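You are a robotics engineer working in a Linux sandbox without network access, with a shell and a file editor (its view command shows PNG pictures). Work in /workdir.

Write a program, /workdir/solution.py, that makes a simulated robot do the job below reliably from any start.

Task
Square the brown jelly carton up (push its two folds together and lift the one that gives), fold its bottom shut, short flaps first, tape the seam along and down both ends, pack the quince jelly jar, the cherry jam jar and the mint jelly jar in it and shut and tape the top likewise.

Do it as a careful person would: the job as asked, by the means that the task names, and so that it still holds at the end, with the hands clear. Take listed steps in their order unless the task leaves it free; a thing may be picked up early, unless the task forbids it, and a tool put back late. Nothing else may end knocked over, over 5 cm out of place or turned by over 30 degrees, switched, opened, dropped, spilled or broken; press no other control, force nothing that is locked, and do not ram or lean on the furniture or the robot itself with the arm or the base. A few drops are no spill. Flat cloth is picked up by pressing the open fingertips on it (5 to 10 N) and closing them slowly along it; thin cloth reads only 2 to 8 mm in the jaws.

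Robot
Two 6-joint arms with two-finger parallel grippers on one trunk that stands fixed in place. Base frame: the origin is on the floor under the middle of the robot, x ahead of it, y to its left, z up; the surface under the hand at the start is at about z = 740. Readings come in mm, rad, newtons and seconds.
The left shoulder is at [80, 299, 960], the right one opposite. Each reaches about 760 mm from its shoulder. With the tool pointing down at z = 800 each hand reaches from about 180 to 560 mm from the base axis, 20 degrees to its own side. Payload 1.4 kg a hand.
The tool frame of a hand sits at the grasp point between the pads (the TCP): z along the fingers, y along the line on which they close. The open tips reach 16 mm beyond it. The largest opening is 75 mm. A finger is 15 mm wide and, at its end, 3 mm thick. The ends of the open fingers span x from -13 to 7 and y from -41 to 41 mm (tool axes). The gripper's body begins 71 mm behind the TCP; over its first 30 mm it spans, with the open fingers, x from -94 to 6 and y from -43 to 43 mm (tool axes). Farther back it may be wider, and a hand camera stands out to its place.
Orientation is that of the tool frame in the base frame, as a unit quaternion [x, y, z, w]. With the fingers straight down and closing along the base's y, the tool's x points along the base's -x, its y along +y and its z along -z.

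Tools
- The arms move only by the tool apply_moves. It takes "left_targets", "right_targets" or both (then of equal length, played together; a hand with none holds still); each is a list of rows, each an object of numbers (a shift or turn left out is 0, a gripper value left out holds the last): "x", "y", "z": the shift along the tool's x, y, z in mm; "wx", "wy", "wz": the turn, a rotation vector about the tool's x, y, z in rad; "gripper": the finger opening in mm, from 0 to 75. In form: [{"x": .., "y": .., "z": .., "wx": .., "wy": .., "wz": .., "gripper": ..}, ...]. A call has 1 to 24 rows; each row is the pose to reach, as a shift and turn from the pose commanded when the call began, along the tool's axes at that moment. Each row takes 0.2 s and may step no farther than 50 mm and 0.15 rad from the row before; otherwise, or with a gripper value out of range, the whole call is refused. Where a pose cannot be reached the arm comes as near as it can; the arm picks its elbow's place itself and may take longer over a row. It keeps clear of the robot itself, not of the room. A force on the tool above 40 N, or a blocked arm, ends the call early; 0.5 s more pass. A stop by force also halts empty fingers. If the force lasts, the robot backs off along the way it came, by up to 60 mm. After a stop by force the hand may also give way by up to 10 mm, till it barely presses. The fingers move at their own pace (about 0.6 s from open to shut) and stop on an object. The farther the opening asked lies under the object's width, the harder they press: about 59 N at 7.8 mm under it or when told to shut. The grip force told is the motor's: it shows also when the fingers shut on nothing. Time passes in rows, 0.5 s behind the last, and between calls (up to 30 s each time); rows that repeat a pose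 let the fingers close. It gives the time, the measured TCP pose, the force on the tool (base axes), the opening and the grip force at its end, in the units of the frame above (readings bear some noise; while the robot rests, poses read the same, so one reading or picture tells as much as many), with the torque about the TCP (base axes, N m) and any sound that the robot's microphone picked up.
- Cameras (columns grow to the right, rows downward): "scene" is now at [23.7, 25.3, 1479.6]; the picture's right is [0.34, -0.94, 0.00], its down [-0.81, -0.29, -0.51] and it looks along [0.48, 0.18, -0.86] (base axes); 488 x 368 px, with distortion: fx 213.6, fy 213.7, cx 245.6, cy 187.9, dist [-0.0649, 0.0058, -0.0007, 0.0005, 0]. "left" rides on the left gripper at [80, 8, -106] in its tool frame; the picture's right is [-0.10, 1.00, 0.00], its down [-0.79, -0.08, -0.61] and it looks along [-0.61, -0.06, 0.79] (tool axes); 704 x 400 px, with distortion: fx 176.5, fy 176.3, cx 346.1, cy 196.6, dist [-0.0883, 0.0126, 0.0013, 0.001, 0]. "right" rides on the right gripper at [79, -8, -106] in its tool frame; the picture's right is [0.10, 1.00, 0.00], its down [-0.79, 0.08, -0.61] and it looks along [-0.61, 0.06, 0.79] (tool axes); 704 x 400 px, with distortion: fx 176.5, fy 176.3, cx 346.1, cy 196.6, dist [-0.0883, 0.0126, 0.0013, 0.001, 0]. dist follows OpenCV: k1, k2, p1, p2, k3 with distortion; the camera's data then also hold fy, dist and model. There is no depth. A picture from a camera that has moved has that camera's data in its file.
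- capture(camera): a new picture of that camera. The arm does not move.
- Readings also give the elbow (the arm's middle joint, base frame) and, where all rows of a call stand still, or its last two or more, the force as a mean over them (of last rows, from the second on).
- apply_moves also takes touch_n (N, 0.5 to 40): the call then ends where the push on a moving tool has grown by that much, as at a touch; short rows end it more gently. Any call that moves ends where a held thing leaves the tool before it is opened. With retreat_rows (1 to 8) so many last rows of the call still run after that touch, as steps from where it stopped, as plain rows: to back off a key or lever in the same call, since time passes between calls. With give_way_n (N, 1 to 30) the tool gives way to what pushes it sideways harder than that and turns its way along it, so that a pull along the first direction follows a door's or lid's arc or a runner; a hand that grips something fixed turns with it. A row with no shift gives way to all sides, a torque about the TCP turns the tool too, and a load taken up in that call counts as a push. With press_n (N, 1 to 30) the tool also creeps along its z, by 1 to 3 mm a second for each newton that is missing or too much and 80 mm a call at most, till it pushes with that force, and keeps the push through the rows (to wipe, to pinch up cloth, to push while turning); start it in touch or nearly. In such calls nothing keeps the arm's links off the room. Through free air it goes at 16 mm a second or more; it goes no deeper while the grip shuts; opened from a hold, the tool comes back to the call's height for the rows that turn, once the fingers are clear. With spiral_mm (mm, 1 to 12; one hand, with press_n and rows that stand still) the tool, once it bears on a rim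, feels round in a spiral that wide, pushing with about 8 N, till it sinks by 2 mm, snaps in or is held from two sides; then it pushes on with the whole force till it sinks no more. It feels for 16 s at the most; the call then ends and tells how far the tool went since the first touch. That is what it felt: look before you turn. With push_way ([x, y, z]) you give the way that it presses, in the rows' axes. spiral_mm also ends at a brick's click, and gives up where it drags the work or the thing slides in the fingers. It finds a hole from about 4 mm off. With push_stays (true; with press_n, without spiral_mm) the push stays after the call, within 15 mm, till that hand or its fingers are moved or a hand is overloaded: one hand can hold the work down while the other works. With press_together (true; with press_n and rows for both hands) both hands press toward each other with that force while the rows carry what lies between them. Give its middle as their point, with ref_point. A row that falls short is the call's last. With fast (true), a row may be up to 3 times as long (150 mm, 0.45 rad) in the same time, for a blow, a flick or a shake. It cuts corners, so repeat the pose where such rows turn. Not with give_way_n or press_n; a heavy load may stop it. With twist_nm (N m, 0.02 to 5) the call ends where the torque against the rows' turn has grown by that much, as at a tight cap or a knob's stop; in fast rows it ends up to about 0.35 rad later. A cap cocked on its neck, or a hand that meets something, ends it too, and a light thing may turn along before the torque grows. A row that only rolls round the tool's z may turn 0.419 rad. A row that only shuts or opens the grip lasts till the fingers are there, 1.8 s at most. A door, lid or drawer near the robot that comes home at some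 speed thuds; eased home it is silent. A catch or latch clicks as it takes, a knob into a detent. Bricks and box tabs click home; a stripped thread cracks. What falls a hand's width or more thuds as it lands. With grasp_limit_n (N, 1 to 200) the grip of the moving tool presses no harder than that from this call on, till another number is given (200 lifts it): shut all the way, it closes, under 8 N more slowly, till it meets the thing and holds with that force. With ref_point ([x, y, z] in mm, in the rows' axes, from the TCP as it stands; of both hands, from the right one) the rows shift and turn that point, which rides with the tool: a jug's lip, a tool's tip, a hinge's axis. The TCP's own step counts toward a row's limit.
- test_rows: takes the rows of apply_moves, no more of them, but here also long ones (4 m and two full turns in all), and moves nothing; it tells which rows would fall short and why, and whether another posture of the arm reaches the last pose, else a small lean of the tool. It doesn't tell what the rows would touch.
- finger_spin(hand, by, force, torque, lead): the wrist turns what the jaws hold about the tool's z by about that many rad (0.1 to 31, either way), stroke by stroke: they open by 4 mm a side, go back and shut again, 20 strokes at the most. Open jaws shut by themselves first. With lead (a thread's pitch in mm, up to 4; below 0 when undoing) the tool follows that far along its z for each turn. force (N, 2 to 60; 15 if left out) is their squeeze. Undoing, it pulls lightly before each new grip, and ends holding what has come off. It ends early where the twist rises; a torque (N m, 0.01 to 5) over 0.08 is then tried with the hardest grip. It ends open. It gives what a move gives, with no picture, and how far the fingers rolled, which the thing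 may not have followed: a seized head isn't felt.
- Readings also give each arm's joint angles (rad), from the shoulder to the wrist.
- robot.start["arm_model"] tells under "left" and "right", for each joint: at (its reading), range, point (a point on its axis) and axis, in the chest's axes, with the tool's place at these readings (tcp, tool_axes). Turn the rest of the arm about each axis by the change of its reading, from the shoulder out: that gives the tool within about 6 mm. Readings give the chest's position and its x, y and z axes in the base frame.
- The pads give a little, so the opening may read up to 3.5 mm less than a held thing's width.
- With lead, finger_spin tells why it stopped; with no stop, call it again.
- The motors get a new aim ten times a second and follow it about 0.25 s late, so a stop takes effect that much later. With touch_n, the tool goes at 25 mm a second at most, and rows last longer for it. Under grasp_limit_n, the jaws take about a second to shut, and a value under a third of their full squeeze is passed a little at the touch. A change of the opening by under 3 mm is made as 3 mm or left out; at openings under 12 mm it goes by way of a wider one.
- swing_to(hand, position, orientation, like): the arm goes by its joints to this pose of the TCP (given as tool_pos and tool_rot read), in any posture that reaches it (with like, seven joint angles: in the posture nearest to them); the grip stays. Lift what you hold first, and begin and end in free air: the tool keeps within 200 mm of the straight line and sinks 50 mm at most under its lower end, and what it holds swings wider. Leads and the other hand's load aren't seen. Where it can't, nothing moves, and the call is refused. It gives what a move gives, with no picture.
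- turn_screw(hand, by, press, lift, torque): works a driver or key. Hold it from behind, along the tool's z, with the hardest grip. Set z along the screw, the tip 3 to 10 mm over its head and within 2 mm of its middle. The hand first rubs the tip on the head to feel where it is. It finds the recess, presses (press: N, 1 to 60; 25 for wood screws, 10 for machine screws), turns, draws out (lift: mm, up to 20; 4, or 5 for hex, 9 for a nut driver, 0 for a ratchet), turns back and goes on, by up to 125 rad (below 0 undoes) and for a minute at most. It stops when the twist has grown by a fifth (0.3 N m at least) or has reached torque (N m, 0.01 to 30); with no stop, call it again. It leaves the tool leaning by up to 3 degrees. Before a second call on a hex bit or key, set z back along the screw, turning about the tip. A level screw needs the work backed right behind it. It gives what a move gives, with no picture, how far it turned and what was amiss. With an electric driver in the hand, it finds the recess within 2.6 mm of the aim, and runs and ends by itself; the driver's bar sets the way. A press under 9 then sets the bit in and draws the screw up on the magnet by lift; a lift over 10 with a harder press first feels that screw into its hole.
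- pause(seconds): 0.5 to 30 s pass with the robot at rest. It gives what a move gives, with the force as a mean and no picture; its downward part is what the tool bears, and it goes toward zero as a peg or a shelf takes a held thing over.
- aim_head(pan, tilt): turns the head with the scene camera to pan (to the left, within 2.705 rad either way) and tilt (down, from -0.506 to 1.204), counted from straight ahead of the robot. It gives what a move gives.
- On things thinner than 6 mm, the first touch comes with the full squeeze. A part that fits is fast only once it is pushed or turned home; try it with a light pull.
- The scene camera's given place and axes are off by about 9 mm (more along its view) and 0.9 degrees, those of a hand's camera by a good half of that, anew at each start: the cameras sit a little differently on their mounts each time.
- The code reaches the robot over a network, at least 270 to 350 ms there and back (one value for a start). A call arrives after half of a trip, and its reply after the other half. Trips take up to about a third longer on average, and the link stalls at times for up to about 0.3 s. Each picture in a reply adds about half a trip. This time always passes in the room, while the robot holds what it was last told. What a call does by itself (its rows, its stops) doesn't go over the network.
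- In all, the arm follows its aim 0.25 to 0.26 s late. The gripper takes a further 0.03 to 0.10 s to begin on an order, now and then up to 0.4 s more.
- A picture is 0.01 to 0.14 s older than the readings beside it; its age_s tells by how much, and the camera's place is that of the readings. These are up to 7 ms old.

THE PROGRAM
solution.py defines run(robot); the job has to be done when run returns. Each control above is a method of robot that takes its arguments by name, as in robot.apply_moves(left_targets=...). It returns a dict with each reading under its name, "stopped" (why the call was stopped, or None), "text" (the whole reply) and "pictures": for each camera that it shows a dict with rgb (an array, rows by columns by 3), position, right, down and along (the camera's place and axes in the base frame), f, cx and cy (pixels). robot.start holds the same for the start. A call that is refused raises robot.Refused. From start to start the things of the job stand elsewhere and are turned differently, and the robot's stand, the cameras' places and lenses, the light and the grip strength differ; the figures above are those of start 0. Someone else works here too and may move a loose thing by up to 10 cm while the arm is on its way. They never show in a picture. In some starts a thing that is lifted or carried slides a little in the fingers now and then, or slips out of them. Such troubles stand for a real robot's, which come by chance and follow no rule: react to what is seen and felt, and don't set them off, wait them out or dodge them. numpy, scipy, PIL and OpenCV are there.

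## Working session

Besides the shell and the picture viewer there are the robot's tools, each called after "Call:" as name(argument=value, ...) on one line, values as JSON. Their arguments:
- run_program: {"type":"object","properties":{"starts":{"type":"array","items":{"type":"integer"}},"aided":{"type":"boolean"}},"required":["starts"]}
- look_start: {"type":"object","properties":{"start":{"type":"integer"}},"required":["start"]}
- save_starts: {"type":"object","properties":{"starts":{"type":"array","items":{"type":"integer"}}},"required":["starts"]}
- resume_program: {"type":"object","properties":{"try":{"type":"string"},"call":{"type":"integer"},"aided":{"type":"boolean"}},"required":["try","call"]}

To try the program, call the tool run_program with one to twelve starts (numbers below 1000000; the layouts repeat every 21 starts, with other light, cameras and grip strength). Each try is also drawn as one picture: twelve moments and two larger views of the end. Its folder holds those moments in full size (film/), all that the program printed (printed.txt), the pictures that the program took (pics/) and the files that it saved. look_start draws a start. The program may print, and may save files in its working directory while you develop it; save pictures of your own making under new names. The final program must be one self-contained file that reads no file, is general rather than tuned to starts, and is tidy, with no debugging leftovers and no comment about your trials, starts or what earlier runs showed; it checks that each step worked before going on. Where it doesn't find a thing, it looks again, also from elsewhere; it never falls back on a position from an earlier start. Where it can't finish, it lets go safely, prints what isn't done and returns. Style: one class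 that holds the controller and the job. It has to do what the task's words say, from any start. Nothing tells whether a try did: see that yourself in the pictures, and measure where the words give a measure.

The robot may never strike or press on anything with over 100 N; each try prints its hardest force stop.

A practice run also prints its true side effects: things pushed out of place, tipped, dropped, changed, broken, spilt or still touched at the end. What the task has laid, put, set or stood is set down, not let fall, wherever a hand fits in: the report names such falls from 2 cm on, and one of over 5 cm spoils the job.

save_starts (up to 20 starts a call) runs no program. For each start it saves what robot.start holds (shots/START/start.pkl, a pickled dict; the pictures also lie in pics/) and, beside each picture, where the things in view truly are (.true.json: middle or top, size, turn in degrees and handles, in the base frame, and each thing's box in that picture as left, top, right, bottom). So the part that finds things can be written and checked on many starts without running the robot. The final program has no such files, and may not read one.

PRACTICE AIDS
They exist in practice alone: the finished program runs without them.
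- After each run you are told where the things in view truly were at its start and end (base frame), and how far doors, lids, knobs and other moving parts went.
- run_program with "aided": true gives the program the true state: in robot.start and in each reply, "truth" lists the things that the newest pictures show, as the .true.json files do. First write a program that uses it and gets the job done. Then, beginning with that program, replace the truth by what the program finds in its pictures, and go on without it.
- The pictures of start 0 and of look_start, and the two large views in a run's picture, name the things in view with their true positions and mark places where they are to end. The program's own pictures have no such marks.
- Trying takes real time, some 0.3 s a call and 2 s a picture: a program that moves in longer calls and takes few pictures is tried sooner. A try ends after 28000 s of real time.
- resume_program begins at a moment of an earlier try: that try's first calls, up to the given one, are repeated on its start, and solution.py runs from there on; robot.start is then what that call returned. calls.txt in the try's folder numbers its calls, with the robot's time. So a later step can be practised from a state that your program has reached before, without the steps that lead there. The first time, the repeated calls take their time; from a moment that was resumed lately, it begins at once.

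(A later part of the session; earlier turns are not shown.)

```bash
cd /workdir && cat src/c_ways.py && sed -n 1,330p src/e_steps.py
```

```text
# ---------------------------------------------------------------- ways of the hands

def fingertip(tip, R, grip=0, force=NONE):
    return Way(tip - 16 * R[:, 2], R, grip, force)


def leaning(toward, slope):
    """Tool axes that lean toward a level direction, with the camera behind and the jaws side by side."""
    return frame(lean(toward, slope), cross(UP, toward))


def edgewise(toward, slope, camera):
    """Tool axes that lean toward a level direction, with the camera beside and one jaw over the other."""
    return frame(lean(toward, slope), cross(lean(toward, slope), camera))


def backed(way, up, back=0):
    """The way raised and drawn back along the fingers, without its force."""
    return way._replace(p=way.p + up * UP - back * way.R[:, 2], force=NONE)


def run_up(way):
    """The ways through which the hand comes to a grip."""
    return [backed(way, 35, 65), backed(way, 0, 52)]


def raised(ways, up, back=0):
    return {hand: backed(way, up, back) for hand, way in ways.items()}


def dragging(start, end):
    """The end of a stroke that presses down, with the pull that friction calls for."""
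    return end._replace(force=end.force - 0.35 * end.force[2] * unit(end.p - start.p))


def between(start, end, share):
    """The pose and the forces on the hand part of the way from one way to another."""
    R = start.R @ rodrigues(share * rotvec(start.R.T @ end.R))
    forces = [(start.point, (share - 1) * start.force), (end.point, -share * end.force)]
    return start.p + share * (end.p - start.p), R, forces


def row_count(hand, start, end):
    """How many rows a straight move of the joints needs."""
    p, R = chain(hand, np.linspace(start, end, 13))[:2]
    return max(1, int(np.ceil(12 * max(norm(np.diff(p, axis=0)).max() / 45, angle_between(R[1:], R[:-1]).max() / 0.135))))


def clamp(middle, inward, reach, roll, tilt, grip, force=0):
    """Both hands pointing at each other across the carton, rolled about that line and tilted off it."""
    down, ways = turn(inward, -roll) @ -UP, {}
    for hand in HANDS:
        push = SIDE[hand] * inward
        z = push * cos(tilt) + down * sin(tilt)
        ways[hand] = fingertip(middle - reach * push, frame(z, cross(z, down)), grip, force * push)
    return ways


def hinged(hinge, inward, angle, radius, out=0):
    """A fingertip's place on the outside of a flap, the direction up the flap, and that out of it."""
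    along, outward = UP * cos(angle) + inward * sin(angle), UP * sin(angle) - inward * cos(angle)
    return hinge + radius * along + (3.5 + out) * outward, along, outward


def gun_grip(place, slope, camera_ahead):
    """A hold on the handle, in the gun's own axes."""
    return Way(vec(place, HANDLE[1], -5), frame(lean(EX, slope), -EY if camera_ahead else EY), 60)


def on_gun(at, axes, grip):
    return grip._replace(p=at + axes @ grip.p, R=axes @ grip.R)


def gun_carries(start, end):
    """Plans for carrying the gun from one pose to another, one for each hold on its handle."""
    plans = []
    for place, slope, camera_ahead in product((-50, -75, -100, -125), (-15, -8, 0, 15, 30, 38, 45), (False, True)):
        if camera_ahead or slope >= np.interp(place, [-100, -75, -50], [-15, -8, 15]):     # else the gripper's body meets the roll
            ways = [on_gun(*pose, gun_grip(place, slope, camera_ahead)) for pose in (start, end)]
            plans.append(('right', abs(slope) / 5 - place / 10, [*ways, *run_up(ways[0]), *run_up(ways[1])]))
    return plans


def rolling_axes(along, tilt):
    """Axes of the gun when it stands on its roller, tilted toward the way that it goes."""
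    x, y = lean(-along, tilt), UP * sin(tilt) - along * cos(tilt)
    return np.column_stack([x, y, cross(x, y)])


def jar_balls(at, radius=34):
    return vec(*[(*at[:2], TABLE + height, radius) for height in (20, 52)])


def gun_balls(at, axes):
    return np.c_[at + GUN_BALLS[:, :3] @ axes.T, GUN_BALLS[:, 3]]


def ball_distance(balls, points):
    return (norm(points[..., None, :] - balls[:, :3]) - balls[:, 3]).min(-1)

    # ------------------------------------------------------------ jars

    def grasp(self, hand, at, slope, height, skip=None):
        """The best way to grip a jar standing there with the fingers leaning so, and the room that it leaves."""
        outward, turns = bearing(at - FOOT[hand]), np.arange(-100, 101, 20)
        ways = [Way(level(at, height), leaning(heading(outward + by), slope), 75) for by in turns]
        rooms = self.room(hand, [[way, backed(way, 35), *run_up(way)] for way in ways], skip)
        k = np.argmax(np.minimum(rooms, 22) - np.abs(turns) / 10)
        return ways[k], rooms[k]

    def packing_grasp(self, name, at):
        """The hand, the way and the room for gripping a jar by its lid, as the carton is narrow."""
        options = [(hand, *self.grasp(hand, at, -SLOTS[name][2], JAR_TOP - 4, name)) for hand in HANDS]
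        return max(options, key=lambda option: option[2])

    def take_jar(self, hand, name, way):
        """Picks a jar up, after looking at it again from just short of the grip if the hand doesn't hide it."""
        at, upright = self.jars[name], way.R[2, 2] < -0.95
        self.handled.add(name)
        self.travel(hand, run_up(way)[0])
        if upright:
            self.follow(hand, run_up(way)[1], step=15)
        for view in map(self.look, (hand, 'scene') if way.R[2, 2] < -0.8 else ('scene',)):
            near = [jar for jar in find_jars(view, at, 130) if ball_distance(self.things(name), jar.at) > 0]
            shifts = [jar.at - at for jar in near if norm(jar.at - at) < 25]
            if shifts and view.name == hand:
                at = at + (shifts[0] if way.R[2, 2] < -0.9 else (shifts[0] @ way.R[:, 1]) * way.R[:, 1])
            if shifts:
                break
        else:
            if upright or in_sight(view, at) or not self.tries and any(jar.score > 0.8 for jar in near):
                raise RuntimeError('the jar is not where it was')
        self.pick(hand, way._replace(p=level(at, way.p[2])), 35, 52, jar_balls(at), JAR_WEIGHT, at - 38 * UP)

    def put_jar(self, hand, name, way):
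        del self.jars[name]
        try:
            self.put(hand, way)
        finally:
            self.jars[name] = level(way.p, JAR_TOP)
        self.park()

    def free_spots(self, name, costs):
        """The cells of the map where a jar has room, the cheapest first."""
        taken = ball_distance(self.things(name), GRID + 30 * UP) < 62
        taken |= (panel_distance(self.panels(), GRID + 30 * UP) < 60) | (self.free < 50)
        costs = np.where(taken, np.inf, costs + 150 * self.hidden + 0.1 * norm(GRID - self.jars[name]))[::2, ::2]
        return GRID[::2, ::2].reshape(-1, 3)[np.argsort(costs, None)[:np.isfinite(costs).sum()]]

    def shift_jar(self, name, costs):
        """Carries a jar to the cheapest free cell of the map that a hand can take it to."""
        grips = [(hand, slope, TABLE + 45 + slope / 5) for slope in (0, 20, 35, 48, 58) for hand in HANDS]
        grips = [(grip, way) for grip in grips
                 for way, room in [self.grasp(grip[0], self.jars[name], *grip[1:], name)] if room > 8]
        for spot, ((hand, slope, height), way) in product(self.free_spots(name, costs), grips):
            if abs(norm((spot - FOOT[hand])[:2]) - 330 - 4.5 * slope) < 150 and SIDE[hand] * spot[1] > -200:
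                end, room = self.grasp(hand, spot, slope, height, name)
                if room > 12 and (self.on_map(REACH, spot) > 470 or self.packing_grasp(name, spot)[2] > 20):
                    self.take_jar(hand, name, way)
                    return self.put_jar(hand, name, end)
        raise RuntimeError('there is nowhere to put a jar')

    def right_jar(self, name, jar):
        """Stands a fallen jar up; if no hand can, first lays it down elsewhere with its lid toward the robot."""
        self.jars[name], across, plans = level(jar.at, JAR_TOP), cross(UP, jar.axis), []
        self.handled.add(name)
        self.park()
        grips = [Way(jar.at + 12 * jar.axis, frame(lean(-jar.axis, slope), way_round * across), 75)
                 for slope in range(-48, 57, 8) for way_round in (1, -1)]
        spots = self.free_spots(name, AWKWARD + 0.3 * norm(GRID - jar.at))[:200:25]
        for hand in HANDS:
            reached = [grip for grip in grips if self.room(hand, [[grip, *run_up(grip)]], name) > 0]
            for grip, spot, yaw, rise in product(reached, spots, range(0, 360, 30), (0, 90)):
                R = turn(UP, yaw - bearing(jar.axis)) @ turn(across, -rise)
                end = Way(level(spot, TABLE + 26 + rise / 10) + R @ (grip.p - jar.at), R @ grip.R, 75)
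                cost = norm(spot - jar.at) / 20 + (0 if rise else 100 + abs(wrap(yaw - bearing(FOOT[hand] - spot))))
                plans.append((hand, cost, [grip, end, *run_up(grip), *run_up(end)]))
        hand, (grip, end, *_) = self.best(plans, name)
        self.travel(hand, run_up(grip)[0])
        self.pick(hand, grip, 35, 52, np.c_[jar.at + vec([-14], [14]) * jar.axis, [34, 34]], JAR_WEIGHT, jar.at)
        self.put_jar(hand, name, end)

    def in_the_way(self, points):
        """How deep points lie in the space that hands and carton sweep."""
        x, y, _ = np.moveaxis(points - self.site, -1, 0)
        return np.maximum(np.minimum(155 - np.abs(x - 420), 470 - np.abs(y - 10)),
                          np.minimum(220 - np.abs(x - 420), 190 - np.abs(y)))

    def clear_jars(self):
        """Takes the jars out of the way of the work, the lying carton's way to its place included."""
        states = [self.carton]
        if self.stance == 'lying' and self.carton[WALL_ANGLE] < SQUARE:
            while self.carton[WALL_ANGLE] < AJAR and self.next_slide(states[-1]).any():
                states += list(states[-1] + np.linspace(0.25, 1, 4)[:, None] * self.next_slide(states[-1]))
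            states.append(sheared(states[-1], 150))

        def depth(points):
            swept = np.min([panel_distance(carton_panels(self.stance, state), points + 30 * UP) for state in states], 0)
            kept = ball_distance(self.gun_room, points + 45 * UP)
            return np.max([self.in_the_way(points), 55 - swept, 58 - kept], 0)

        for _ in range(3 * len(SLOTS)):
            names = [name for name, at in self.jars.items() if depth(level(at, TABLE)) > 0]
            if not names:
                return
            costs = np.interp(depth(GRID), [-45, -12, -8, 500], [0, 70, 1e4, 1.05e4]) + AWKWARD
            self.shift_jar(min(names, key=lambda name: self.on_map(REACH, self.jars[name])), costs)
        raise RuntimeError('the jars stay in the way')

    def pack(self, name):
        """Stands a jar in the carton; one that is far off is first brought nearer."""
        along, across, slope = SLOTS[name]
        self.park()
        self.locate()
        if self.tries and self.count_as_packed(name, map(self.look, ('scene', *HANDS))):
            return
        self.drag(345, 0, 180, 40)
        self.find_jars()
        for _ in range(3):
            hand, way, room = self.packing_grasp(name, self.jars[name])
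            if room > 10:
                break
            self.shift_jar(name, AWKWARD + 1e3 * (panel_distance(self.panels(), GRID) < 130))
        else:
            raise RuntimeError('a jar is out of reach')
        middle, d, i = self.carton_frame()

        def inside(place, z, slope, grip=None):
            return Way(level(middle + place * d + across * i, z), leaning(-d, -slope), grip)

        self.take_jar(hand, name, way)
        origin = self.jars.pop(name)
        try:
            self.travel(hand, inside(10, 1003, -18))
            self.confirm()
            first = min(along, 62) if not 0 < along < 60 else 15
            self.follow(hand, inside(15, 940, -5), inside(first, 900, slope), step=25)
            self.settle(hand)
            self.follow(hand, inside(first, 828, slope), inside(along, 828, slope), step=18)
            self.release(hand, inside(along, 814 if along > 0 else 811, slope, 61))
            self.follow(hand, inside(along, 880, slope), inside(10, 960, -12), inside(10, 1000, -18), step=30)
            if not self.count_as_packed(name, [self.look(hand)]) and not self.count_as_packed(name, self.views([middle])):
                raise RuntimeError('a jar does not stand in the carton')
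        except RuntimeError:
            self.jars[name] = origin
            raise

    def place_in_carton(self, point):
        """A point's place along and across the upright carton, or None if it lies outside."""
        middle, d, i = self.carton_frame()
        place = vec(d, i) @ (point - middle)
        return place if self.stance == 'upright' and (np.abs(place) < (HALF_LENGTH, HALF_WIDTH)).all() else None

    def count_as_packed(self, name, views):
        """Whether a view shows a jar in the carton besides those already packed."""
        for view in views:
            for jar in find_jars(view, self.carton, 130):
                place = self.place_in_carton(jar.at)
                if place is not None and all(norm(place - other) > 32 for other in self.packed.values()):
                    self.packed[name] = place
                    self.jars.pop(name, None)
                    return True
        return False

    # ------------------------------------------------------------ squaring up

    def next_slide(self, state):
        """The next change that takes the flat carton toward its place: first shifts, then turns."""
        miss = np.r_[self.site[:2] + (420, -22) - sheared(state, FLAT)[:2], wrap(-90 - state[2]), np.zeros(9)]
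        if norm(miss[:2]) < 18 and abs(miss[2]) < 5:
            return 0 * miss
        miss[2] = np.clip(miss[2], -70, 70) if norm(miss[:2]) < 70 else 0
        return miss

    def slide(self):
        """Slides the flat carton to its place under the fingertips: one hand shifts it, both hands turn it."""
        for _ in range(7):
            self.take_stock()
            change = self.next_slide(self.carton)
            if not change.any():
                return
            states = sheared(self.carton, FLAT) + np.linspace(0, 1, 7)[:, None] * change
            above = 45 + 150 * sin(self.carton[WALL_ANGLE])

            def stroke(place, R, opening, force):
                ways = [fingertip(level(state, TABLE + 9) + turn(UP, state[2]) @ place, R, opening, -force * UP)
                        for state in states]
                return [backed(ways[0], above), *ways, backed(ways[-1], above)]

            if change[2]:
                place = vec(135 * sin(states[3, 2]), 105 * cos(states[3, 2]), 0)
                choices = [[(hand, 2 * slope, stroke(SIDE[hand] * place, leaning(EX, slope), 0, 7)) for slope in (11, 22, 33)]
                           for hand in HANDS]
            else:
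                choices = [[(hand, abs(place) / 20 + slope / 5, stroke(place * EX, leaning(heading(toward), slope), 75, 12))
                            for hand, place, toward, slope in product(HANDS, (-100, 0, 100), range(0, 360, 30), (0, 15, 30))]]
            paths = {hand: ways[1:-1] for hand, ways in map(self.best, choices)}
            first = {hand: ways[0] for hand, ways in paths.items()}
            self.approach(raised(first, above))
            self.move(raised(first, 12), step=15)
            self.move(raised(first, 0), first, step=4)
            self.expect('lying', self.carton + change)
            self.move(*[{hand: dragging(*ways[k:k + 2]) for hand, ways in paths.items()} for k in range(6)], step=12)
            last = {hand: ways[-1] for hand, ways in paths.items()}
            self.move(last, raised(last, 0), raised(last, above))
        raise RuntimeError('the flat carton does not slide to its place')

    def best(self, plans, skip='carton'):
        """Of plans, each a hand, a cost and ways, the cheapest that leaves enough room; a new try asks for less."""
        rated = []
        for hand in {plan[0] for plan in plans}:
            own = [plan for plan in plans if plan[0] == hand]
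            rooms = self.room(hand, [ways for _, _, ways in own], skip)
            rated += [(min(room, 40) - cost - 1e3 * (room < 0), hand, ways)
                      for room, (_, cost, ways) in zip(rooms, own) if room > -2 * self.tries]
        if not rated:
            raise RuntimeError('no hand reaches there')
        return max(rated, key=lambda plan: plan[0])[1:]

    def approach(self, ways):
        """Brings the hands to their first ways, and looks whether the carton is still there."""
        for hand, way in ways.items():
            self.travel(hand, way)
        self.confirm()

    def lower_folds(self):
        """The edges of the wall that the carton lies on, the direction from left to right, and the side for the cameras."""
        u = heading(self.carton[2])
        middle = carton_middle('lying', sheared(self.carton, 0)) - 75 * u
        return middle - 110 * u, middle + 110 * u, u, cross(u, UP)

    def pop_open(self):
        """Pushes the two folds together, lifts the one that gives, and holds the walls square."""
        (left, right, u, camera), start = self.lower_folds(), self.carton[WALL_ANGLE]
        stop, right, rise = level(left - 8 * u, TABLE + TIP_CORNER), right - 6 * u, 0

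        def folds(angle, push=0, radius=151, out=2.5, gap=0):
            tip = hinged(right, -u, angle - 90, radius + gap, out - 3.5)[0] + rise * UP
            return {'left': fingertip(stop, edgewise(u, 50, camera), 0, push * u - 3 * UP),
                    'right': fingertip(tip, edgewise(-u, 50, camera), 0, -push * u)}

        # The right fingertip has to meet its fold within 2 mm in height, so it first feels for the table.
        touch = folds(start, gap=30)
        touch['right'] = touch['right']._replace(p=level(touch['right'].p, touch['left'].p[2]), force=-3 * UP)
        self.approach(raised(touch, 45))
        self.move(raised(touch, 10), raised(touch, 0), touch, touch, step=7)
        rise = self.felt('right')[2] - stop[2] + (self.tries + 1) % 3 - 1
        height = folds(start)['right'].p[2]
        self.move(folds(start, gap=30))
        for gap in (22, 15, *range(9, -25, -3)):
            self.move(folds(start, gap=gap))
            lag = self.felt('right', NONE) - level(self.goal['right'].p, height)
            if lag @ u > 5:
                break
            rise -= 0.6 * lag[2]
        stop, right = self.felt('left'), right + (gap + lag @ u) * u
        self.move(*[folds(start, push) for push in range(2, 6)], step=4)
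        self.move(*[folds(*row) for row in POP if start < 8 or row[0] > start + 5 and row[1] < 10], step=15)
        share, _, state = self.fit(self.look('scene'), 'lying', sheared(self.carton, 90))
        if share < 0.55 or state[WALL_ANGLE] < 70:
            self.move(*[folds(angle, 0, 145, 8) for angle in (65, 40, 20)], folds(10, gap=25), step=15)
            raise RuntimeError('the carton stays flat')
        self.guesses.append(('lying', sheared(state, 30)))
        self.expect('lying', state)

    def square_up(self):
        """Opens the carton and bends its walls well past square, a fold between the jaws, as they spring back."""
        def fork(angle, down=0, over=0, out=0):
            _, along, outward = hinged(right, -u, angle - 90, 0)
            tip = right + 150 * along + (3 / sin(angle / 2) - 12 / np.tan(np.radians(angle / 2)) + out) * unit(along + u)
            return fingertip(tip, edgewise(-u, min(62, 90 - angle / 2), camera), 24, -down * along - over * outward)

        def stop(back, up, slope=58):
            return fingertip(left - back * u + up * UP, edgewise(u, slope, camera))

        self.take_stock()
        if self.carton[WALL_ANGLE] > SQUARE:
            return
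        popped = self.carton[WALL_ANGLE] < AJAR
        if popped:
            self.slide()
            self.pop_open()
        (left, right, u, camera), start = self.lower_folds(), self.carton[WALL_ANGLE]
        if popped:
            self.move(*[{'left': stop(2, 0), 'right': fork(start, 3, 3, out)} for out in (12, 6, 0, 0)])
        else:
            self.approach({'left': stop(25, 35), 'right': fork(start, out=55)})
            self.move({'left': stop(14, 0), 'right': fork(start, out=20)}, {'left': stop(4, 0), 'right': fork(start)}, step=10)
        self.follow('right', *[fork(a, np.interp(a, [35, 70], [1, 4]), np.interp(a, [35, 80], [1, 3]))
                               for a in np.arange(106, start, -8)[::-1]])
        self.follow('left', stop(105, 25), stop(200, 70, 35))
        self.follow('right', *[fork(a, np.interp(a, [114, 140], [3.5, 2.5]), np.interp(a, [114, 140], [3.5, 6]))
                               for a in np.linspace(114, 142, 6)], step=15)
        self.wait(4 + 4 * self.tries)
        self.follow('right', *[fork(a, 2, (a - 90) / 20) for a in (130, 120, 110, 100, 90)], fork(88), fork(86, out=50))
        self.guesses += [('lying', sheared(self.carton, angle)) for angle in (60, 75)]
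        self.expect('lying', sheared(self.carton, 86))
        self.park()
        self.locate()
        if self.carton[WALL_ANGLE] < SQUARE:
            raise RuntimeError('the carton springs back')

    # ------------------------------------------------------------ turning and moving the carton

    def tip_over(self, inward, reach, grip, roll, start, top, end):
        """Takes the carton between the open hands and turns its top away from the robot by a quarter."""
        def hold(at, share=0, gap=0, force=8, line=-EY):
            angle = roll + 90 * share
            tilt = min(18, np.degrees(np.arcsin(min(1, 0.225 / abs(cos(angle))))))
            return clamp(at, line, reach + gap, angle, tilt + gap / 3, grip, force)

        self.approach(hold(start + 15 * UP, 0, 28, 0, inward))
        self.move(*[hold(start, 0, gap, force, inward) for gap, force in ((22, 0), (0, 0), (0, 8))], step=10)
        above = vec(start[0], end[1], top)
        self.move(hold(start + 10 * UP, line=inward), hold(above),
                  *[hold(above + share * (level(end, top) - above), share) for share in np.linspace(0, 1, 16)[1:]],
                  hold(end + 15 * UP, 1), step=15)
        self.move(hold(end - 2 * UP, 1), step=4)
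        self.move(hold(end, 1, 0, 0), hold(end, 1, 8, 0), hold(end, 0.85, 26, 0), step=10)

    def stand_up(self):
        """Stands the square carton on its top flaps, bottom up."""
        self.take_stock()
        if self.stance == 'lying':
            middle, d, _ = self.carton_frame()
            end = self.site + vec(390, 0, 866)
            self.tip_over(d, 114, 60, -55, middle, 905, end)
            self.expect('stilted', np.r_[end[:2], 90, 90, np.zeros(8)])
            self.park()
```

```bash
cd /workdir && sed -n 330,720p src/e_steps.py
```

```text
            self.park()
            self.locate()
        if self.stance != 'stilted':
            raise RuntimeError('the carton has not turned')

    def drag(self, x, y, yaw, tolerance=14):
        """Pinches a long flap's edge and draws the standing carton to a place."""
        def pinch(state, side, place, slope, way_round):
            inward, angle = -side * heading(state[2] + 90), state[9 - side]
            hinge = carton_middle(self.stance, state) + LONG_HINGE * UP - HALF_WIDTH * inward + place * heading(state[2])
            return Way(hinged(hinge, inward, angle, FLAP - 23, -3.5)[0],
                       turn(cross(UP, inward), angle) @ leaning(way_round * heading(state[2]), slope), 45)

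        for _ in range(4):
            self.park()
            self.locate()
            change = np.r_[self.site[:2] + (x, y) - self.carton[:2], yaw - self.carton[2], np.zeros(9)]
            if norm(change[:2]) < tolerance and abs(change[2]) < tolerance / 2.8:
                return
            plans = []
            for hand, *grip in product(HANDS, (1, -1), (-60, 0, 60), (-15, 0, 15, 30), (1, -1)):
                ways = [pinch(state, *grip) for state in self.carton + np.linspace(0, 1, 7)[:, None] * change]
                plans.append((hand, abs(grip[1]) / 20, [backed(ways[0], 0, 62), *ways, backed(ways[-1], 0, 62)]))
            hand, ways = self.best(plans)
            self.approach({hand: ways[0]})
            self.follow(hand, ways[1])
            self.follow(hand, *[ways[1]._replace(grip=0)] * 2, grasp_limit_n=30)
            self.expect(self.stance, self.carton + change)
            self.follow(hand, *[backed(way, 3)._replace(grip=0) for way in ways[1:-1]], ways[-2]._replace(grip=0),
                        step=18, swing=0.08)
            self.follow(hand, ways[-2], ways[-2], ways[-1], grasp_limit_n=200)
        raise RuntimeError('the carton does not follow to its place')

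    def turn_upright(self):
        """Turns the carton in two quarter turns onto its taped bottom."""
        self.take_stock()
        if self.stance == 'stilted':
            if abs(self.carton[2] - 180) > 6:
                middle = carton_middle(self.stance, self.carton)
                self.approach(clamp(middle + 20 * UP, -EY, 150, 0, 27, 75))
                self.move(*[clamp(middle, -EY, reach, 0, 27, 75, force)
                            for reach, force in ((132, 0), (82, 0), (82, 3), (82, 3), (82, 0), (110, 0))], step=10)
                self.expect('stilted', np.r_[self.carton[:2], 180, self.carton[3:]])
                self.locate()
            middle, _, i = self.carton_frame()
            end = self.site + vec(420, 0, 853)
            self.tip_over(i, 80, 40, -50, middle, 925, end)
            self.expect('on end', np.r_[end[:2], -90, 90, np.zeros(4), np.full(4, 90)])
            self.locate()
        if self.stance == 'on end':
            middle, d, i = self.carton_frame()
            end = self.site + vec(345, 0, 806)
            self.tip_over(d, 80, 40, -42, middle - 14 * i, 885, end)
            self.expect('upright', np.r_[end[:2], 180, 90, np.full(4, 90), np.zeros(4)])
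            self.park()
            self.locate()
        if self.stance != 'upright':
            raise RuntimeError('the carton has not turned')

    # ------------------------------------------------------------ flaps

    def read_flaps(self, flaps, least, most):
        view = self.look('scene')
        for flap in flaps:
            self.estimate[CARTON[8 + flap]] = flap_angle(view, self.stance, self.carton, flap, least, most)
        return self.carton[8:][list(flaps)]

    def fold_short_flaps(self):
        self.drag(395, 0, 90)
        middle, d, _ = self.carton_frame()

        def push(left, left_force, right, right_force, out=0):
            ways = {}
            for hand, angle, force in (('left', left, left_force), ('right', right, right_force)):
                inward = -SIDE[hand] * d
                tip, _, outward = hinged(middle + SHORT_HINGE * UP - HALF_LENGTH * inward, inward, angle, 55, out)
                slope = np.interp(angle, [0, 90, 98, 150], [60, 45, 35, 20])
                ways[hand] = fingertip(tip, leaning(inward, slope), 20, -force * outward)
            return ways

        start, crease = self.carton[[9, 11]], CREASE[self.stance]
        self.approach(push(start[0], 0, start[1], 0, 45))
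        self.move(push(start[0], 0, start[1], 0, 15), *[push(*row) for row in FOLD + crease if row[0] >= start.min()])
        self.wait(5 + 3 * self.tries)
        self.move(*[push(*row) for row in crease[::-1]], *[push(a, 0, a, 0) for a in (80, 60, 45)], push(45, 0, 45, 0, 40))
        self.estimate[CARTON[[9, 11]]] = 90 if self.stance == 'stilted' else 62, 90
        self.park()
        self.locate()
        if (self.read_flaps((1, 3), 0, 110) < (76 if self.stance == 'stilted' else 45, 76)).any():
            raise RuntimeError('a short flap springs back')

    def long_flap(self, hand):
        """A hand's work on the long flap on its side: its push is corrected by how far the fingertip lags."""
        middle, d, i = self.carton_frame()
        inward = SIDE[hand] * i
        hinge = middle + LONG_HINGE * UP - HALF_WIDTH * inward + (50 if self.packed else 35) * d
        return SimpleNamespace(hand=hand, hinge=hinge, inward=inward, toward=heading(-65 * SIDE[hand]), push=0, pull=0,
                               start=max(self.carton[9 + SIDE[hand]] - 8, 0))

    def on_flap(self, flap, angle, out=0, force=None):
        flap.tip, flap.along, flap.outward = hinged(flap.hinge, flap.inward, angle, 55, out)
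        if force is None:
            force = NONE if out else flap.pull * flap.along - (7.7 * min(angle / 21, 1) + flap.push) * flap.outward
        return fingertip(flap.tip, leaning(flap.toward, np.interp(angle, [0, 90], [70, 52])), 0, force)

    def fold_long(self, flaps, beside=lambda angle: {}):
        """Folds long flaps level; beside gives the way of a hand that meanwhile holds something down."""
        self.move({flap.hand: self.on_flap(flap, flap.start, 8) for flap in flaps})
        for angle in (0, 8, 16, 26, 38, 50, 62, 74, 85):
            ways = {flap.hand: self.on_flap(flap, max(angle, flap.start), 4 * (angle < flap.start)) for flap in flaps}
            self.move(ways | beside(angle))
            for flap in flaps:
                lag = flap.tip - self.felt(flap.hand)
                flap.push = np.clip(flap.push - 0.18 * lag @ flap.outward, -3, 5)
                flap.pull = np.clip(flap.pull + 0.18 * lag @ flap.along, -1.2, 1.2)
        self.move({flap.hand: self.on_flap(flap, 90, force=-9 * UP) for flap in flaps})

    def fold_in_turn(self, left, right):
        """Folds the long flaps one by one, as the near short flap has to be held down on the jars."""
        middle, d, i = self.carton_frame()

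        def near(angle, force=0, out=0, sideways=0):
            tip, _, outward = hinged(middle + SHORT_HINGE * UP + HALF_LENGTH * d - 30 * i, -d, angle, 34, out)
            return fingertip(tip, leaning(-d, np.interp(angle, [55, 90], [35, 15])), 0, sideways * i - force * outward)

        def brace(angle):
            return 4 * min(1, angle / 16) * cos(angle)

        def holding(angle):
            slope, force = (np.interp(angle, [50, 74], ends) for ends in ((33, 52), (20, 9)))
            return fingertip(tip, leaning(right.toward, slope), 0, -force * UP - brace(angle) * (angle < 55) * i)

        self.approach({'left': near(55, 0, 70), 'right': self.on_flap(right, 0, 50)})
        self.follow('left', near(55, 0, 10), near(62, 2), near(75, 6), near(90, 10), near(98, 20), step=12)
        self.fold_long([right], lambda angle: {'left': near(98, 20, 0, brace(angle))})
        tip, outside = self.felt('right'), self.on_flap(left, 0, 50)
        self.follow('left', near(98), near(90, 0, 115), backed(outside, 70), outside)
        self.follow('right', fingertip(tip, leaning(right.toward, 44), 0, -11 * UP), holding(0))
        self.fold_long([left], lambda angle: {'right': holding(angle)})

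    def fold_long_flaps(self):
        """Folds both long flaps. The left hand then spreads its fingers over the two, and the right one is free."""
        left, right = map(self.long_flap, HANDS)
        if self.packed and right.start < 15:
            self.fold_in_turn(left, right)
        else:
            self.approach({flap.hand: self.on_flap(flap, flap.start, 40) for flap in (left, right)})
            self.fold_long([left, right])
        tip = self.felt('left')

        def spread(opening, roll, force, shared=0, slope=50):
            R = turn(left.toward, roll) @ leaning(left.toward, slope)
            way = fingertip(tip - opening / 2 * R[:, 1], R, opening, -force * UP)
            return way._replace(point=TIP + opening / 2 * (1 - shared) * EY)

        self.follow('left', *[spread(opening, -15, 9) for opening in (0, 12, 24, 36, 48, 56, 56)], spread(56, -6, 9),
                    spread(56, 0, 9), spread(56, 0, 12, 0.7))
        at = self.felt('right')
        self.follow('right', *[fingertip(at - out * right.inward + up * UP, leaning(right.toward, 52))
                               for out, up in ((0, 0), (20, 25), (130, 100))])
        self.follow('left', spread(56, 0, 13, 1, 40), spread(56, 0, 18, 1, 28))
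        self.estimate[CARTON[UPPER_FLAPS]] = 90
        if self.read_flaps((0, 2), 30, 100).min() < 62:
            raise RuntimeError('a long flap springs back')
        self.estimate[CARTON[UPPER_FLAPS]] = 90

    # ------------------------------------------------------------ taping

    def carrying_room(self, start, end):
        return self.room('right', [ways for _, _, ways in gun_carries(start, end)], 'all').max()

    def fetch_gun(self):
        """Draws a gun that lies too far off to be gripped nearer, with a fingertip on its handle."""
        for _ in range(3):
            self.find_gun()
            if self.carrying_room(self.gun, self.gun) > 10:
                return
            tip, plans = self.gun[0] + self.gun[1] @ (HANDLE - 25 * EX) + 15 * UP, []
            out = heading(bearing(tip - FOOT['right']))
            for slope, camera in product((55, 62, 70), (1, -1)):
                start, end = (fingertip(tip - pull * out, edgewise(out, slope, camera * cross(UP, out)), 0, -10 * UP)
                              for pull in (0, 110))
                plans.append(('right', slope / 2, [backed(start, 45), start, end, backed(end, 45)]))
            above, start, end, off = self.best(plans, 'gun')[1]
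            self.travel('right', above)
            self.follow('right', backed(start, 0), start, dragging(start, end), end, backed(end, 0), off, step=10)
        raise RuntimeError('the tape gun does not come nearer')

    def choose_gun_stand(self):
        """Finds a pose for the gun, out of the way of the work, from which it can be taken with the grip for taping."""
        self.fetch_gun()
        spots = GRID[::2, ::2][((self.free > 55) & (norm((GRID - FOOT['right'])[..., :2]) < 600))[::2, ::2]]
        poses = [(level(spot, GUN_HEIGHT), turn(UP, yaw)) for spot in spots for yaw in range(0, 76, 15)]
        balls = np.array([gun_balls(*pose)[:, :3] for pose in poses])
        costs = np.maximum(self.in_the_way(balls).max(1), 0) + np.maximum(35 - self.on_map(self.table, balls), 0).mean(1)
        costs += 20 * self.on_map(self.hidden, balls).mean(1) + [0.1 * norm(at - self.gun[0]) for at, _ in poses]
        cheap = np.argsort(costs)[:1500]
        grips = [[on_gun(poses[k][0] + off * EX, poses[k][1], TAPING_GRIP) for off in (0, 18)] for k in cheap]
        rooms = self.room('right', [[grip, farther, *run_up(grip), *run_up(farther)] for grip, farther in grips], 'all')
        cheap = cheap[np.argsort(costs[cheap] - 2 * np.minimum(rooms, 22) + 1e3 * (rooms < 5))][:np.sum(rooms >= 5)]
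        for k in cheap[:100]:
            if self.carrying_room(self.gun, poses[k]) > 10:
                grip, carry = on_gun(*poses[k], TAPING_GRIP), self.best(gun_carries(self.gun, poses[k]), 'all')[1]
                joints = [self.solve('right', way.p, way.R)[0] for way in (grip, *run_up(grip), *carry)]
                hands = [np.column_stack(self.balls('right', q, grip.grip)) for q in joints]
                self.gun_stand, self.gun_room = poses[k], np.concatenate([gun_balls(*poses[k]), *hands])
                return
        raise RuntimeError('there is no place for the tape gun')

    def take_gun(self, grip):
        """Looks at the gun again from above the grip, and picks it up."""
        self.travel('right', run_up(on_gun(*self.gun, grip))[0])
        handle = self.gun[0] + self.gun[1] @ HANDLE
        for camera in ('right', 'scene'):
            gun = find_gun(self.look(camera), handle, 90)
            if gun and norm(gun[0] - self.gun[0]) < 25:
                break
        else:
            raise RuntimeError('the tape gun is not where it was')
        self.gun = at, axes = gun
        self.pick('right', on_gun(at, axes, grip), 200, 22, gun_balls(at, axes), GUN_WEIGHT, at + axes @ GUN_BALANCE)

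    def carry_gun(self, at, axes):
        for _ in range(3):
            self.find_gun()
            if norm(at - self.gun[0]) < 25 and angle_between(axes, self.gun[1]) < 0.2:
                return
            start, end = self.best(gun_carries(self.gun, (at, axes)), 'gun')[1][:2]
            self.take_gun(start._replace(p=(start.p - self.gun[0]) @ self.gun[1], R=self.gun[1].T @ start.R))
            self.put_gun(end, (at, axes))
        raise RuntimeError('the tape gun does not stay where it is laid')

    def return_gun(self):
        """Lays the gun where it was; a little nearer and turned, if the hand doesn't reach that far otherwise."""
        if self.gun_home:
            at, axes = self.gun_home
            poses = [(at - nearer * heading(bearing(at - FOOT['right'])), turn(UP, by) @ axes)
                     for nearer in (0, 15, 30) for by in (0, -10, 10, -19, 19)]
            self.carry_gun(*max(poses, key=lambda pose: min(self.carrying_room(self.gun, pose), 15)))

    def put_gun(self, way, pose):
        self.gun = None
        try:
            self.put('right', way)
        finally:
            self.gun = pose
        self.park('right')

    def seal(self, x):
        """Shuts the long flaps and tapes them."""
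        self.take_stock()
        self.carry_gun(*self.gun_stand)
        if self.tries:
            self.read_flaps((0, 2), 0, 90)
        self.drag(x, 10, 150, 14 if self.carton[8] < 20 else 20)
        try:
            self.fold_long_flaps()
            self.tape()
        except RuntimeError:
            self.estimate[CARTON[[8, 10]]] = np.minimum(self.carton[[8, 10]], 45)
            raise
        self.check_tape()

    def tape(self):
        """Takes the gun and tapes up the far end, along the seam and down the near end."""
        middle, d, i = self.carton_frame()
        top, drift = middle + 52 * UP, np.zeros(3)
        lever = (ROLLER - TAPING_GRIP.p) @ TAPING_GRIP.R

        def place(along, up):
            return top + along * d + up * UP + np.interp(along, [104, 116], [0, 5]) * i

        def roll(along, up, tilt, ahead=0, down=0):
            axes = rolling_axes(d, tilt)
            way = on_gun(place(along, up) + drift - axes @ ROLLER, axes, TAPING_GRIP)
            return way._replace(grip=None, force=ahead * d - down * UP, point=lever)

        def run(rows, steer=False):
            for group in [[row] for row in rows] if steer else [rows]:
                self.follow('right', *[roll(*row) for row in group], step=5, swing=0.06)
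                if steer:
                    lag = place(*group[0][:2]) - self.felt('right', lever)
                    drift[:] += 0.6 * np.clip(lag - (lag @ d) * d * bool(group[0][3]), -10, 10)

        def beside(up, force=NONE):
            return fingertip(top + (2.5 + up) * UP - 52 * i + 20 * d, leaning(heading(-105), 45), 0, force)

        self.take_gun(TAPING_GRIP)
        origin, self.gun = self.gun, None
        try:
            self.travel('right', roll(-180, -45, -4))
            # The tape catches only near the middle of the wall; it is then heard to come off the roll.
            for aside in (-1 - 1.4 * self.gun_shift()[2], -8, 16):
                top, self.heard = top + aside * i, ''
                self.follow('right', roll(-158, -LEG, -8), step=12)
                run(TO_WALL, True)
                run(FIRST_END)
                if 'rip' in self.heard:
                    break
                run([(-158, 19, -8)])
            else:
                raise RuntimeError('the tape does not catch')
            run(ONTO_TOP)
            held = self.goal['left']
            self.follow('left', backed(held, 0), backed(held, 25), beside(25), beside(2), beside(0, -18 * UP), step=12)
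            run(SEAM)
            run(OVER_EDGE, True)
            self.follow('left', beside(0, 3 * d - 19 * UP))
            self.heard = ''
            run(LAST_END)
            for tilt in (34, 28, 22):
                if tilt > 30 or 'snap' not in self.heard:
                    run([(125, -LEG, tilt, -5, 0)])
            run([(150, -LEG, 30), (170, 12 - LEG, 30)])
            self.follow('left', beside(0), beside(30), backed(beside(30), 30, 60))
            self.park('left')
        except RuntimeError:
            self.gun = origin
            raise
        self.put_gun(on_gun(*self.gun_stand, TAPING_GRIP), self.gun_stand)

    def gun_shift(self):
        """How the gun sits in the fingers; the roller is off by more than the hub, being farther from them."""
        view = self.look('right')
        p, R = true_chain('right', self.errors('right'), view.q, view.loads)[:2]
        axes = R @ TAPING_GRIP.R.T
        shift = hub_shift(view, p - axes @ TAPING_GRIP.p, axes)
        if norm(shift) > 9:
            raise RuntimeError('the tape gun has slid in the fingers')
        return shift

    def check_tape(self):
        """Looks whether the tape lies along the seam and down both ends."""
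        self.locate()
        middle, d, i = self.carton_frame()
        top = middle + 53 * UP
        shares = [taped(self.look('scene'), top, d, i, (-100, 100))]
        for hand in HANDS:
            edge = top + 113 * SIDE[hand] * d
            for way in self.viewpoints(hand, edge - 25 * UP, 1, -SIDE[hand] * d, 55):
                self.travel(hand, way)
                shares.append(taped(self.look(hand), edge, -UP, i, (10, 32)))
            self.park()
        if np.any(np.array(shares) < 0.7):
            raise RuntimeError('the tape does not hold')

    # ------------------------------------------------------------ the whole job

    def steps(self):
        return [('find the carton', self.find_flat_carton), ('calibrate', self.calibrate),
                ('find the jars and the tape gun', self.survey), ('find a place for the tape gun', self.choose_gun_stand),
                ('make room', self.slide), ('lay the tape gun ready', lambda: self.carry_gun(*self.gun_stand)),
                ('calibrate there', self.calibrate),
                ('square the carton up', self.square_up), ('turn it bottom up', self.stand_up),
                ("fold the bottom's short flaps", self.fold_short_flaps), ('shut and tape the bottom', self.seal, 437),
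                ('turn the carton upright', self.turn_upright),
                *[(f'pack the {name} jar', self.pack, name) for name in SLOTS],
                ("fold the top's short flaps", self.fold_short_flaps), ('shut and tape the top', self.seal, 450),
                ('put the tape gun back', self.return_gun),
                ('take the hands clear', self.park)]

    def attempt(self, step, *arguments):
        """Tries a step a few times, and tells what went wrong last if it never works."""
        for self.tries in range(TRIES):
            trouble = failure(step, *arguments)
            if not trouble or all(failure(self.withdraw) for _ in range(TRIES)):
                break
        return trouble

    def work(self):
        """Does the steps in their order; after one that fails for good, only those that tidy up."""
        undone, steps = [], self.steps()
        for words, *step in steps:
            if undone and (words, *step) not in steps[-2:]:
                undone.append(words)
            elif trouble := self.attempt(*step):
                undone.append(f'{words} ({trouble})')
        if undone:
            print('Not done:', '; '.join(undone))


def run(robot):
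    CartonPacker(robot).work()
```

```bash
cd /workdir && cat t/ed.py && cat t/dry3.py && cat t/dryall.py && cat dev/hook.py && cat t/sum.sh
```

```text
def sub(f,a,b,n=1):
    s=open('/workdir/src/'+f).read(); assert s.count(a)>=1,(f,a); open('/workdir/src/'+f,'w').write(s.replace(a,b) if n==0 else s.replace(a,b,n))
def between(f,a,b,new):
    s=open('/workdir/src/'+f).read(); i=s.index(a); j=s.index(b,i); open('/workdir/src/'+f,'w').write(s[:i]+new+s[j:])
__name__='x'; exec(open('/workdir/t/dry.py').read())
QUIET=True
import io
def work(s,a,b): s.worst=(9,); s.index=-1; CartonPacker.work(s)
Dry.work=work; Dry.steps=CartonPacker.steps
f0=Dry.follow
def follow(s,hand,*ways,**k):
    f0(s,hand,*ways,**k)
    if s.index==3 and len(ways)==6:
        print('fetch',ways[1].p.round(),ways[1].R[:,2].round(2)); s.gun=(vec(730,-113,769),turn(UP,32))
Dry.follow=follow
for run in sys.argv[1:]:
    S=SimpleNamespace(**pickle.load(open('/workdir/tmp/S_%s.pkl'%run,'rb'))); LOGF=io.StringIO()
    J=dry(6,S.carton[:3],S.jars,(*S.gun[0][:2],bearing(S.gun[1][:,0])),S.site[:2],S.table,S.free)
    print('\n'.join(l[:200] for l in LOGF.getvalue().split('\n') if 'TROUBLE' in l or 'LIMIT' in l or 'pick' in l or 'release' in l)[:3000], 'time',round(J.reading['clock']),J.gun[0],bearing(J.gun[1][:,0]),flush=True)
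import sys; ks=[int(a) for a in sys.argv[1:]]
__name__='x'; exec(open('/workdir/t/dry.py').read())
QUIET=True
import io
for k in ks:
    T={}
    for cam in ('scene','left','right'):
        for t in json.load(open('/workdir/shots/%d/pics/000_%s.true.json'%(k,cam)))['things']: T[t['name']]=t
    t=T['brown jelly carton inside']; flat=np.r_[(np.array(t['top'])+turn(UP,t['yaw'])@[75,44,0])[:2],t['yaw']]
    jars={n:[T[x]['centre'][:2] for x in T if x.startswith(n)] for n in SLOTS}
    g=T.get('blue tape gun') or dict(centre={1:(589,-556),3:(539,-606),9:(539,-706),8:(539,-506)}.get(k,(539,-306-100*(k%5))),yaw=10)
    if not g or not all(jars.values()): print(k,'missing',jars,g); continue
    jars={n:v[0] for n,v in jars.items()}
    print('#### %d'%k,flat,jars,g['centre'],g['yaw'])
    LOGF=io.StringIO()
    J=dry(k,flat,jars,(*g['centre'][:2],g['yaw']))
    open('/workdir/tmp/dry%d.txt'%k,'w').write(LOGF.getvalue())
    print('\n'.join(l[:200] for l in LOGF.getvalue().split('\n') if 'TROUBLE' in l or 'LIMIT' in l or 'release' in l and 'width 52' in l and float(l.split()[5].strip('[]'))<800) if 0 else '\n'.join(l[:200] for l in LOGF.getvalue().split('\n') if 'TROUBLE' in l or 'LIMIT' in l), 'time',round(J.reading['clock']),flush=True)


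import pickle, glob, os, traceback, time, json
import sys, types
sys.modules['waymod'] = types.ModuleType('waymod'); sys.modules['waymod'].Way = Way; Way.__module__ = 'waymod'
np.set_printoptions(precision=1, suppress=True, linewidth=200)
START = int(os.getcwd().split('start')[-1].split('_')[0]) if 'start' in os.getcwd() else -1


class Rec:
    def __init__(s, robot):
        s._r = robot; s.start = robot.start; s.Refused = robot.Refused; s._f = open('calls.pkl', 'wb'); s.n = 0; s.truth = robot.start.get('truth', [])
        s._dump('start', {}, robot.start)
    def _dump(s, name, kw, r):
        pickle.dump((name, kw, r), s._f); s._f.flush()
    def __getattr__(s, name):
        def f(**kw):
            try: r = getattr(s._r, name)(**kw)
            except s.Refused as e:
                LOG('REFUSED', name, str(e)[:300]); raise
            s.n += 1; s._dump(name, kw, r)
            if 'truth' in r: s.truth = r['truth']
            extra = [l for l in r['text'].split('\n') if not l.startswith(('left_', 'right_', 'chest', 'head', 'clock', 'stops so far')) and 'joints allow' not in l and l.strip() and l.replace('rip', '').strip(', ') != 'heard:']
            if name != 'capture' and (extra or r.get('stopped')): LOG('   !! #%d' % s.n, name, str(r.get('stopped'))[:200], [e[:220] for e in extra])
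            return r
        return f


LOGF = None; SEEN = {}
def LOG(*a): print(*a, file=LOGF, flush=True)


def true_state(things, psi_hint=None):
    T = {t['name'].replace('brown jelly carton ', ''): t for t in things}
    a = [T[k]['now'] if k != 'back wall' else 180 - T[k]['now'] for k in ('left wall', 'right wall', 'back wall') if k in T]
    deg = a[0] if a else 90; e = vec(cos(deg), 0, sin(deg)); mid = {'front': -75 * e, 'right': 110 * EX, 'back': 75 * e, 'left': -110 * EX}; A = []; B = []; fl = []
    for k, m in mid.items():
        h = 50.5 if k in ('front', 'back') else 46.75
        if k + ' wall' in T: A.append(m * 1.015); B.append(T[k + ' wall']['centre'])
        for e2, sg in (('bottom', -1), ('top', 1)):
            n = '%s %s flap' % (k, e2)
            if n in T: A.append(m + sg * h * EY); B.append(T[n]['pivot']); fl.append('%s%s=%d' % (k[0], e2[0], T[n]['now']))
    if 'brown jelly carton' in T: A.append(mid['front']); B.append(T['brown jelly carton']['centre'])
    if len(A) < 3: return None
    A = np.array(A); B = np.array(B, float); R = Rotation.align_vectors(B - B.mean(0), A - A.mean(0))[0].as_matrix(); o = B.mean(0) - R @ A.mean(0)
    psi = bearing(R[:, 0]) if abs(R[2, 0]) < .9 else bearing(R[:, 1]) - 90
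    if psi_hint is not None: psi = psi_hint + wrap(psi - psi_hint, 180)
    return o, psi, deg, np.degrees(np.arccos(np.abs(R[2]).max())), ' '.join(f for f in fl if not f.endswith('=0'))


def logging(f):
    def g(*a):
        r = f(*a); LOG('  ' + f.__name__, r); return r
    return g


taped, hub_shift = logging(taped), logging(hub_shift)


class Dev(CartonPacker):
    heard = ""
    verbose = False
    def tr(self):
        t = true_state(self.robot.truth, self.carton[2])
        return 'true %s %.1f open %.0f tilt %.0f %s' % t if t else ''
    def tthings(self):
        return ' '.join('%s%s%s' % (t['name'].split()[0][:4], np.array(t['centre']).astype(int), ('t%d' % t['tilt'] if t.get('tilt') else '') + ('y%d' % t['yaw'] if 'gun' in t['name'] else '')) for t in self.robot.truth if 'jar' in t['name'] or 'gun' in t['name'])
    def once(self, text, key, value):
        old = SEEN.get(key); SEEN[key] = value
        if old is None or len(old) != len(value) or len(value) and np.abs(old - value).max() > 3: LOG('  #%d' % self.robot.n, text)
    def measure(self, view):
        f = super().measure(view)
        self.once('measure %s %.2f %s %s | %s' % (view.name, f[0], f[1], f[2][:4], self.tr()), 'm', np.r_[f[2][:4], 25 * f[0]]); return f
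    def pop_open(self):
        fit = self.fit
        def logged(*a):
            f = fit(*a); LOG('  fit %.2f' % f[0], f[2][:4]); return f
        self.fit = logged
        try: super().pop_open()
        finally: del self.fit
    def count_as_packed(self, *a):
        r = super().count_as_packed(*a); LOG('  packed', r, self.packed, self.tthings()); return r
    def read_flaps(self, *a):
        f = super().read_flaps(*a); LOG('  flaps', f, self.tr()); return f
    def find_jars(self):
        super().find_jars(); self.once('jars ' + ' '.join('%s%s' % (k[:4], v[:2]) for k, v in self.jars.items()) + ' | ' + self.tthings(), 'j', np.ravel(list(self.jars.values())))
    def find_fallen_jar(self, views, standing):
        f = super().find_fallen_jar(views, standing)
        if f: LOG('  #%d fallen' % self.robot.n, len(views), len(standing), f.at, '%.0f' % bearing(f.axis), f.sure, '|', self.tthings())
        return f
    def find_gun(self):
        super().find_gun(); self.once('gun %s %.0f %.0f | %s' % (self.gun[0].round(-0), bearing(self.gun[1][:, 0]), self.gun[1][2, 2], self.tthings().split('] ')[-1]), 'g', self.gun[0])
    def pick(self, hand, way, *a):
        LOG('  #%d pick' % self.robot.n, hand, way.p, 'z', way.R[:, 2].round(2).tolist(), '|', self.tthings())
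        super().pick(hand, way, *a); LOG('    width', self.opening(hand))
    def release(self, hand, way):
        LOG('  #%d release' % self.robot.n, hand, way.p, 'width', self.opening(hand)); super().release(hand, way)
    def route(self, hand, start, end, opening):
        t = time.process_time(); r = super().route(hand, start, end, opening)
        if len(r) > 2 or time.process_time() - t > 1: LOG('  route', hand, len(r), '%.1fs' % (time.process_time() - t), chain(hand, end)[0])
        return r
    def aim(self, hand, q, forces=()):
        m = np.minimum(q - LOWER, UPPER - q)
        if m.min() < self.worst[0]: self.worst = (m.min(), hand, m.argmin(), chain(hand, q)[0])
        return super().aim(hand, q, forces)
    def play(self, tracks, **o):
        if self.worst[0] < 0: LOG('  LIMIT %.2f' % self.worst[0], *self.worst[1:])
        self.worst = (9,)
        super().play(tracks, **o)
        if self.verbose: LOG('    #%d' % self.robot.n, *['%s %s lag %s' % (h[0], self.goal[h].p.round(), (self.felt(h) - self.goal[h].p - self.goal[h].R @ TIP).round()) for h in tracks], self.tr())
    def withdraw(self):
        try: super().withdraw()
        except Exception as e:
            LOG('WITHDRAW FAILED', e); raise
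    def survey(self):
        super().survey(); LOG('  site', self.site)
        cv2.imwrite('map.png', np.dstack([np.minimum(self.table, 255), np.minimum(self.free * 2, 255), 255 * (self.table > 0)]).astype(np.uint8)[::-1, ::-1])
    def work(self, first=0, last=99):
        self.worst = (9,); self.first = first; self.last = last; self.index = first - 1
        for words, *step in self.steps():
            trouble = self.attempt(*step)
            if trouble: print('Not done', words, trouble); break
    def steps(self):
        return super().steps()[self.first:self.last]
    def attempt(self, step, *a):
        self.index += 1
        pickle.dump(({k: v for k, v in self.__dict__.items() if k != 'robot'}, self.robot.n), open('state_%02d.pkl' % self.index, 'wb'))
        LOG('== %d %s call %d t=%.0f cpu=%.0f' % (self.index, CartonPacker.steps(self)[self.index][0], self.robot.n, self.reading['clock'], time.process_time()))
        self.verbose = self.index in VERBOSE
        return super().attempt(self.logged(step), *a)
    def logged(self, step):
        def f(*a):
            try: step(*a)
            except Exception as e:
                LOG('TROUBLE #%d' % self.robot.n, str(e)[:200], ['%s:%d' % (f.name, f.lineno) for f in traceback.extract_tb(sys.exc_info()[2])][1:]); raise
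        return f


def run(robot):
    global LOGF
    LOGF = open('log.txt', 'w')
    job = Dev(Rec(robot)) if not RESUME else Dev.__new__(Dev)
    first = 0
    if RESUME:
        job.robot = Rec(robot); first = RESUME[-1]
        state, job.robot.n = pickle.load(open(glob.glob('/workdir/runs/%s*start%d/state_%02d.pkl' % (RESUME[0], START, RESUME[1]))[0], 'rb'))
        job.handled = set(); job.casts = dict.fromkeys(('scene', *HANDS), 0.05); job.__dict__.update(state)
        for k in ('table', 'free', 'hidden'):
            a = getattr(job, k)
            if a is not None and a.shape == (161, 161): setattr(job, k, np.pad(a[30:150], ((0, 0), (20, 20)), 'edge'))
        if isinstance(job.packed, list): job.packed = {n: vec(*SLOTS[n][:2]) for n in job.packed}
    try:
        job.worst = (9,)
        if PRE: exec(PRE)
        job.work(first, LAST)
    except Exception:
        LOG(traceback.format_exc()); raise
    job.index += 1
    pickle.dump(({k: v for k, v in job.__dict__.items() if k != 'robot'}, job.robot.n), open('state_%02d.pkl' % job.index, 'wb'))
    LOG('== END call %d t=%.0f' % (job.robot.n, job.reading['clock']))


NOTE = LOG; PRE = ''
for d in runs/$1_start*; do echo "--- $d $(grep '== END' $d/log.txt)"; awk '/^== /{s=$2} /TROUBLE|LIMIT|WITHDRAW|REFUSED|Traceback|Error/{print s": "$0} /!!/ && !/snap/ && !/stopped in row/{print s": "$0}' $d/log.txt | cut -c1-${2:-170} | head -${3:-14}; echo "   $(grep -E 'taped|flaps \[|hub_shift' $d/log.txt | sed 's/ true .*//; s/  */ /g' | cut -c1-32 | tr -d '\n')"; done
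```

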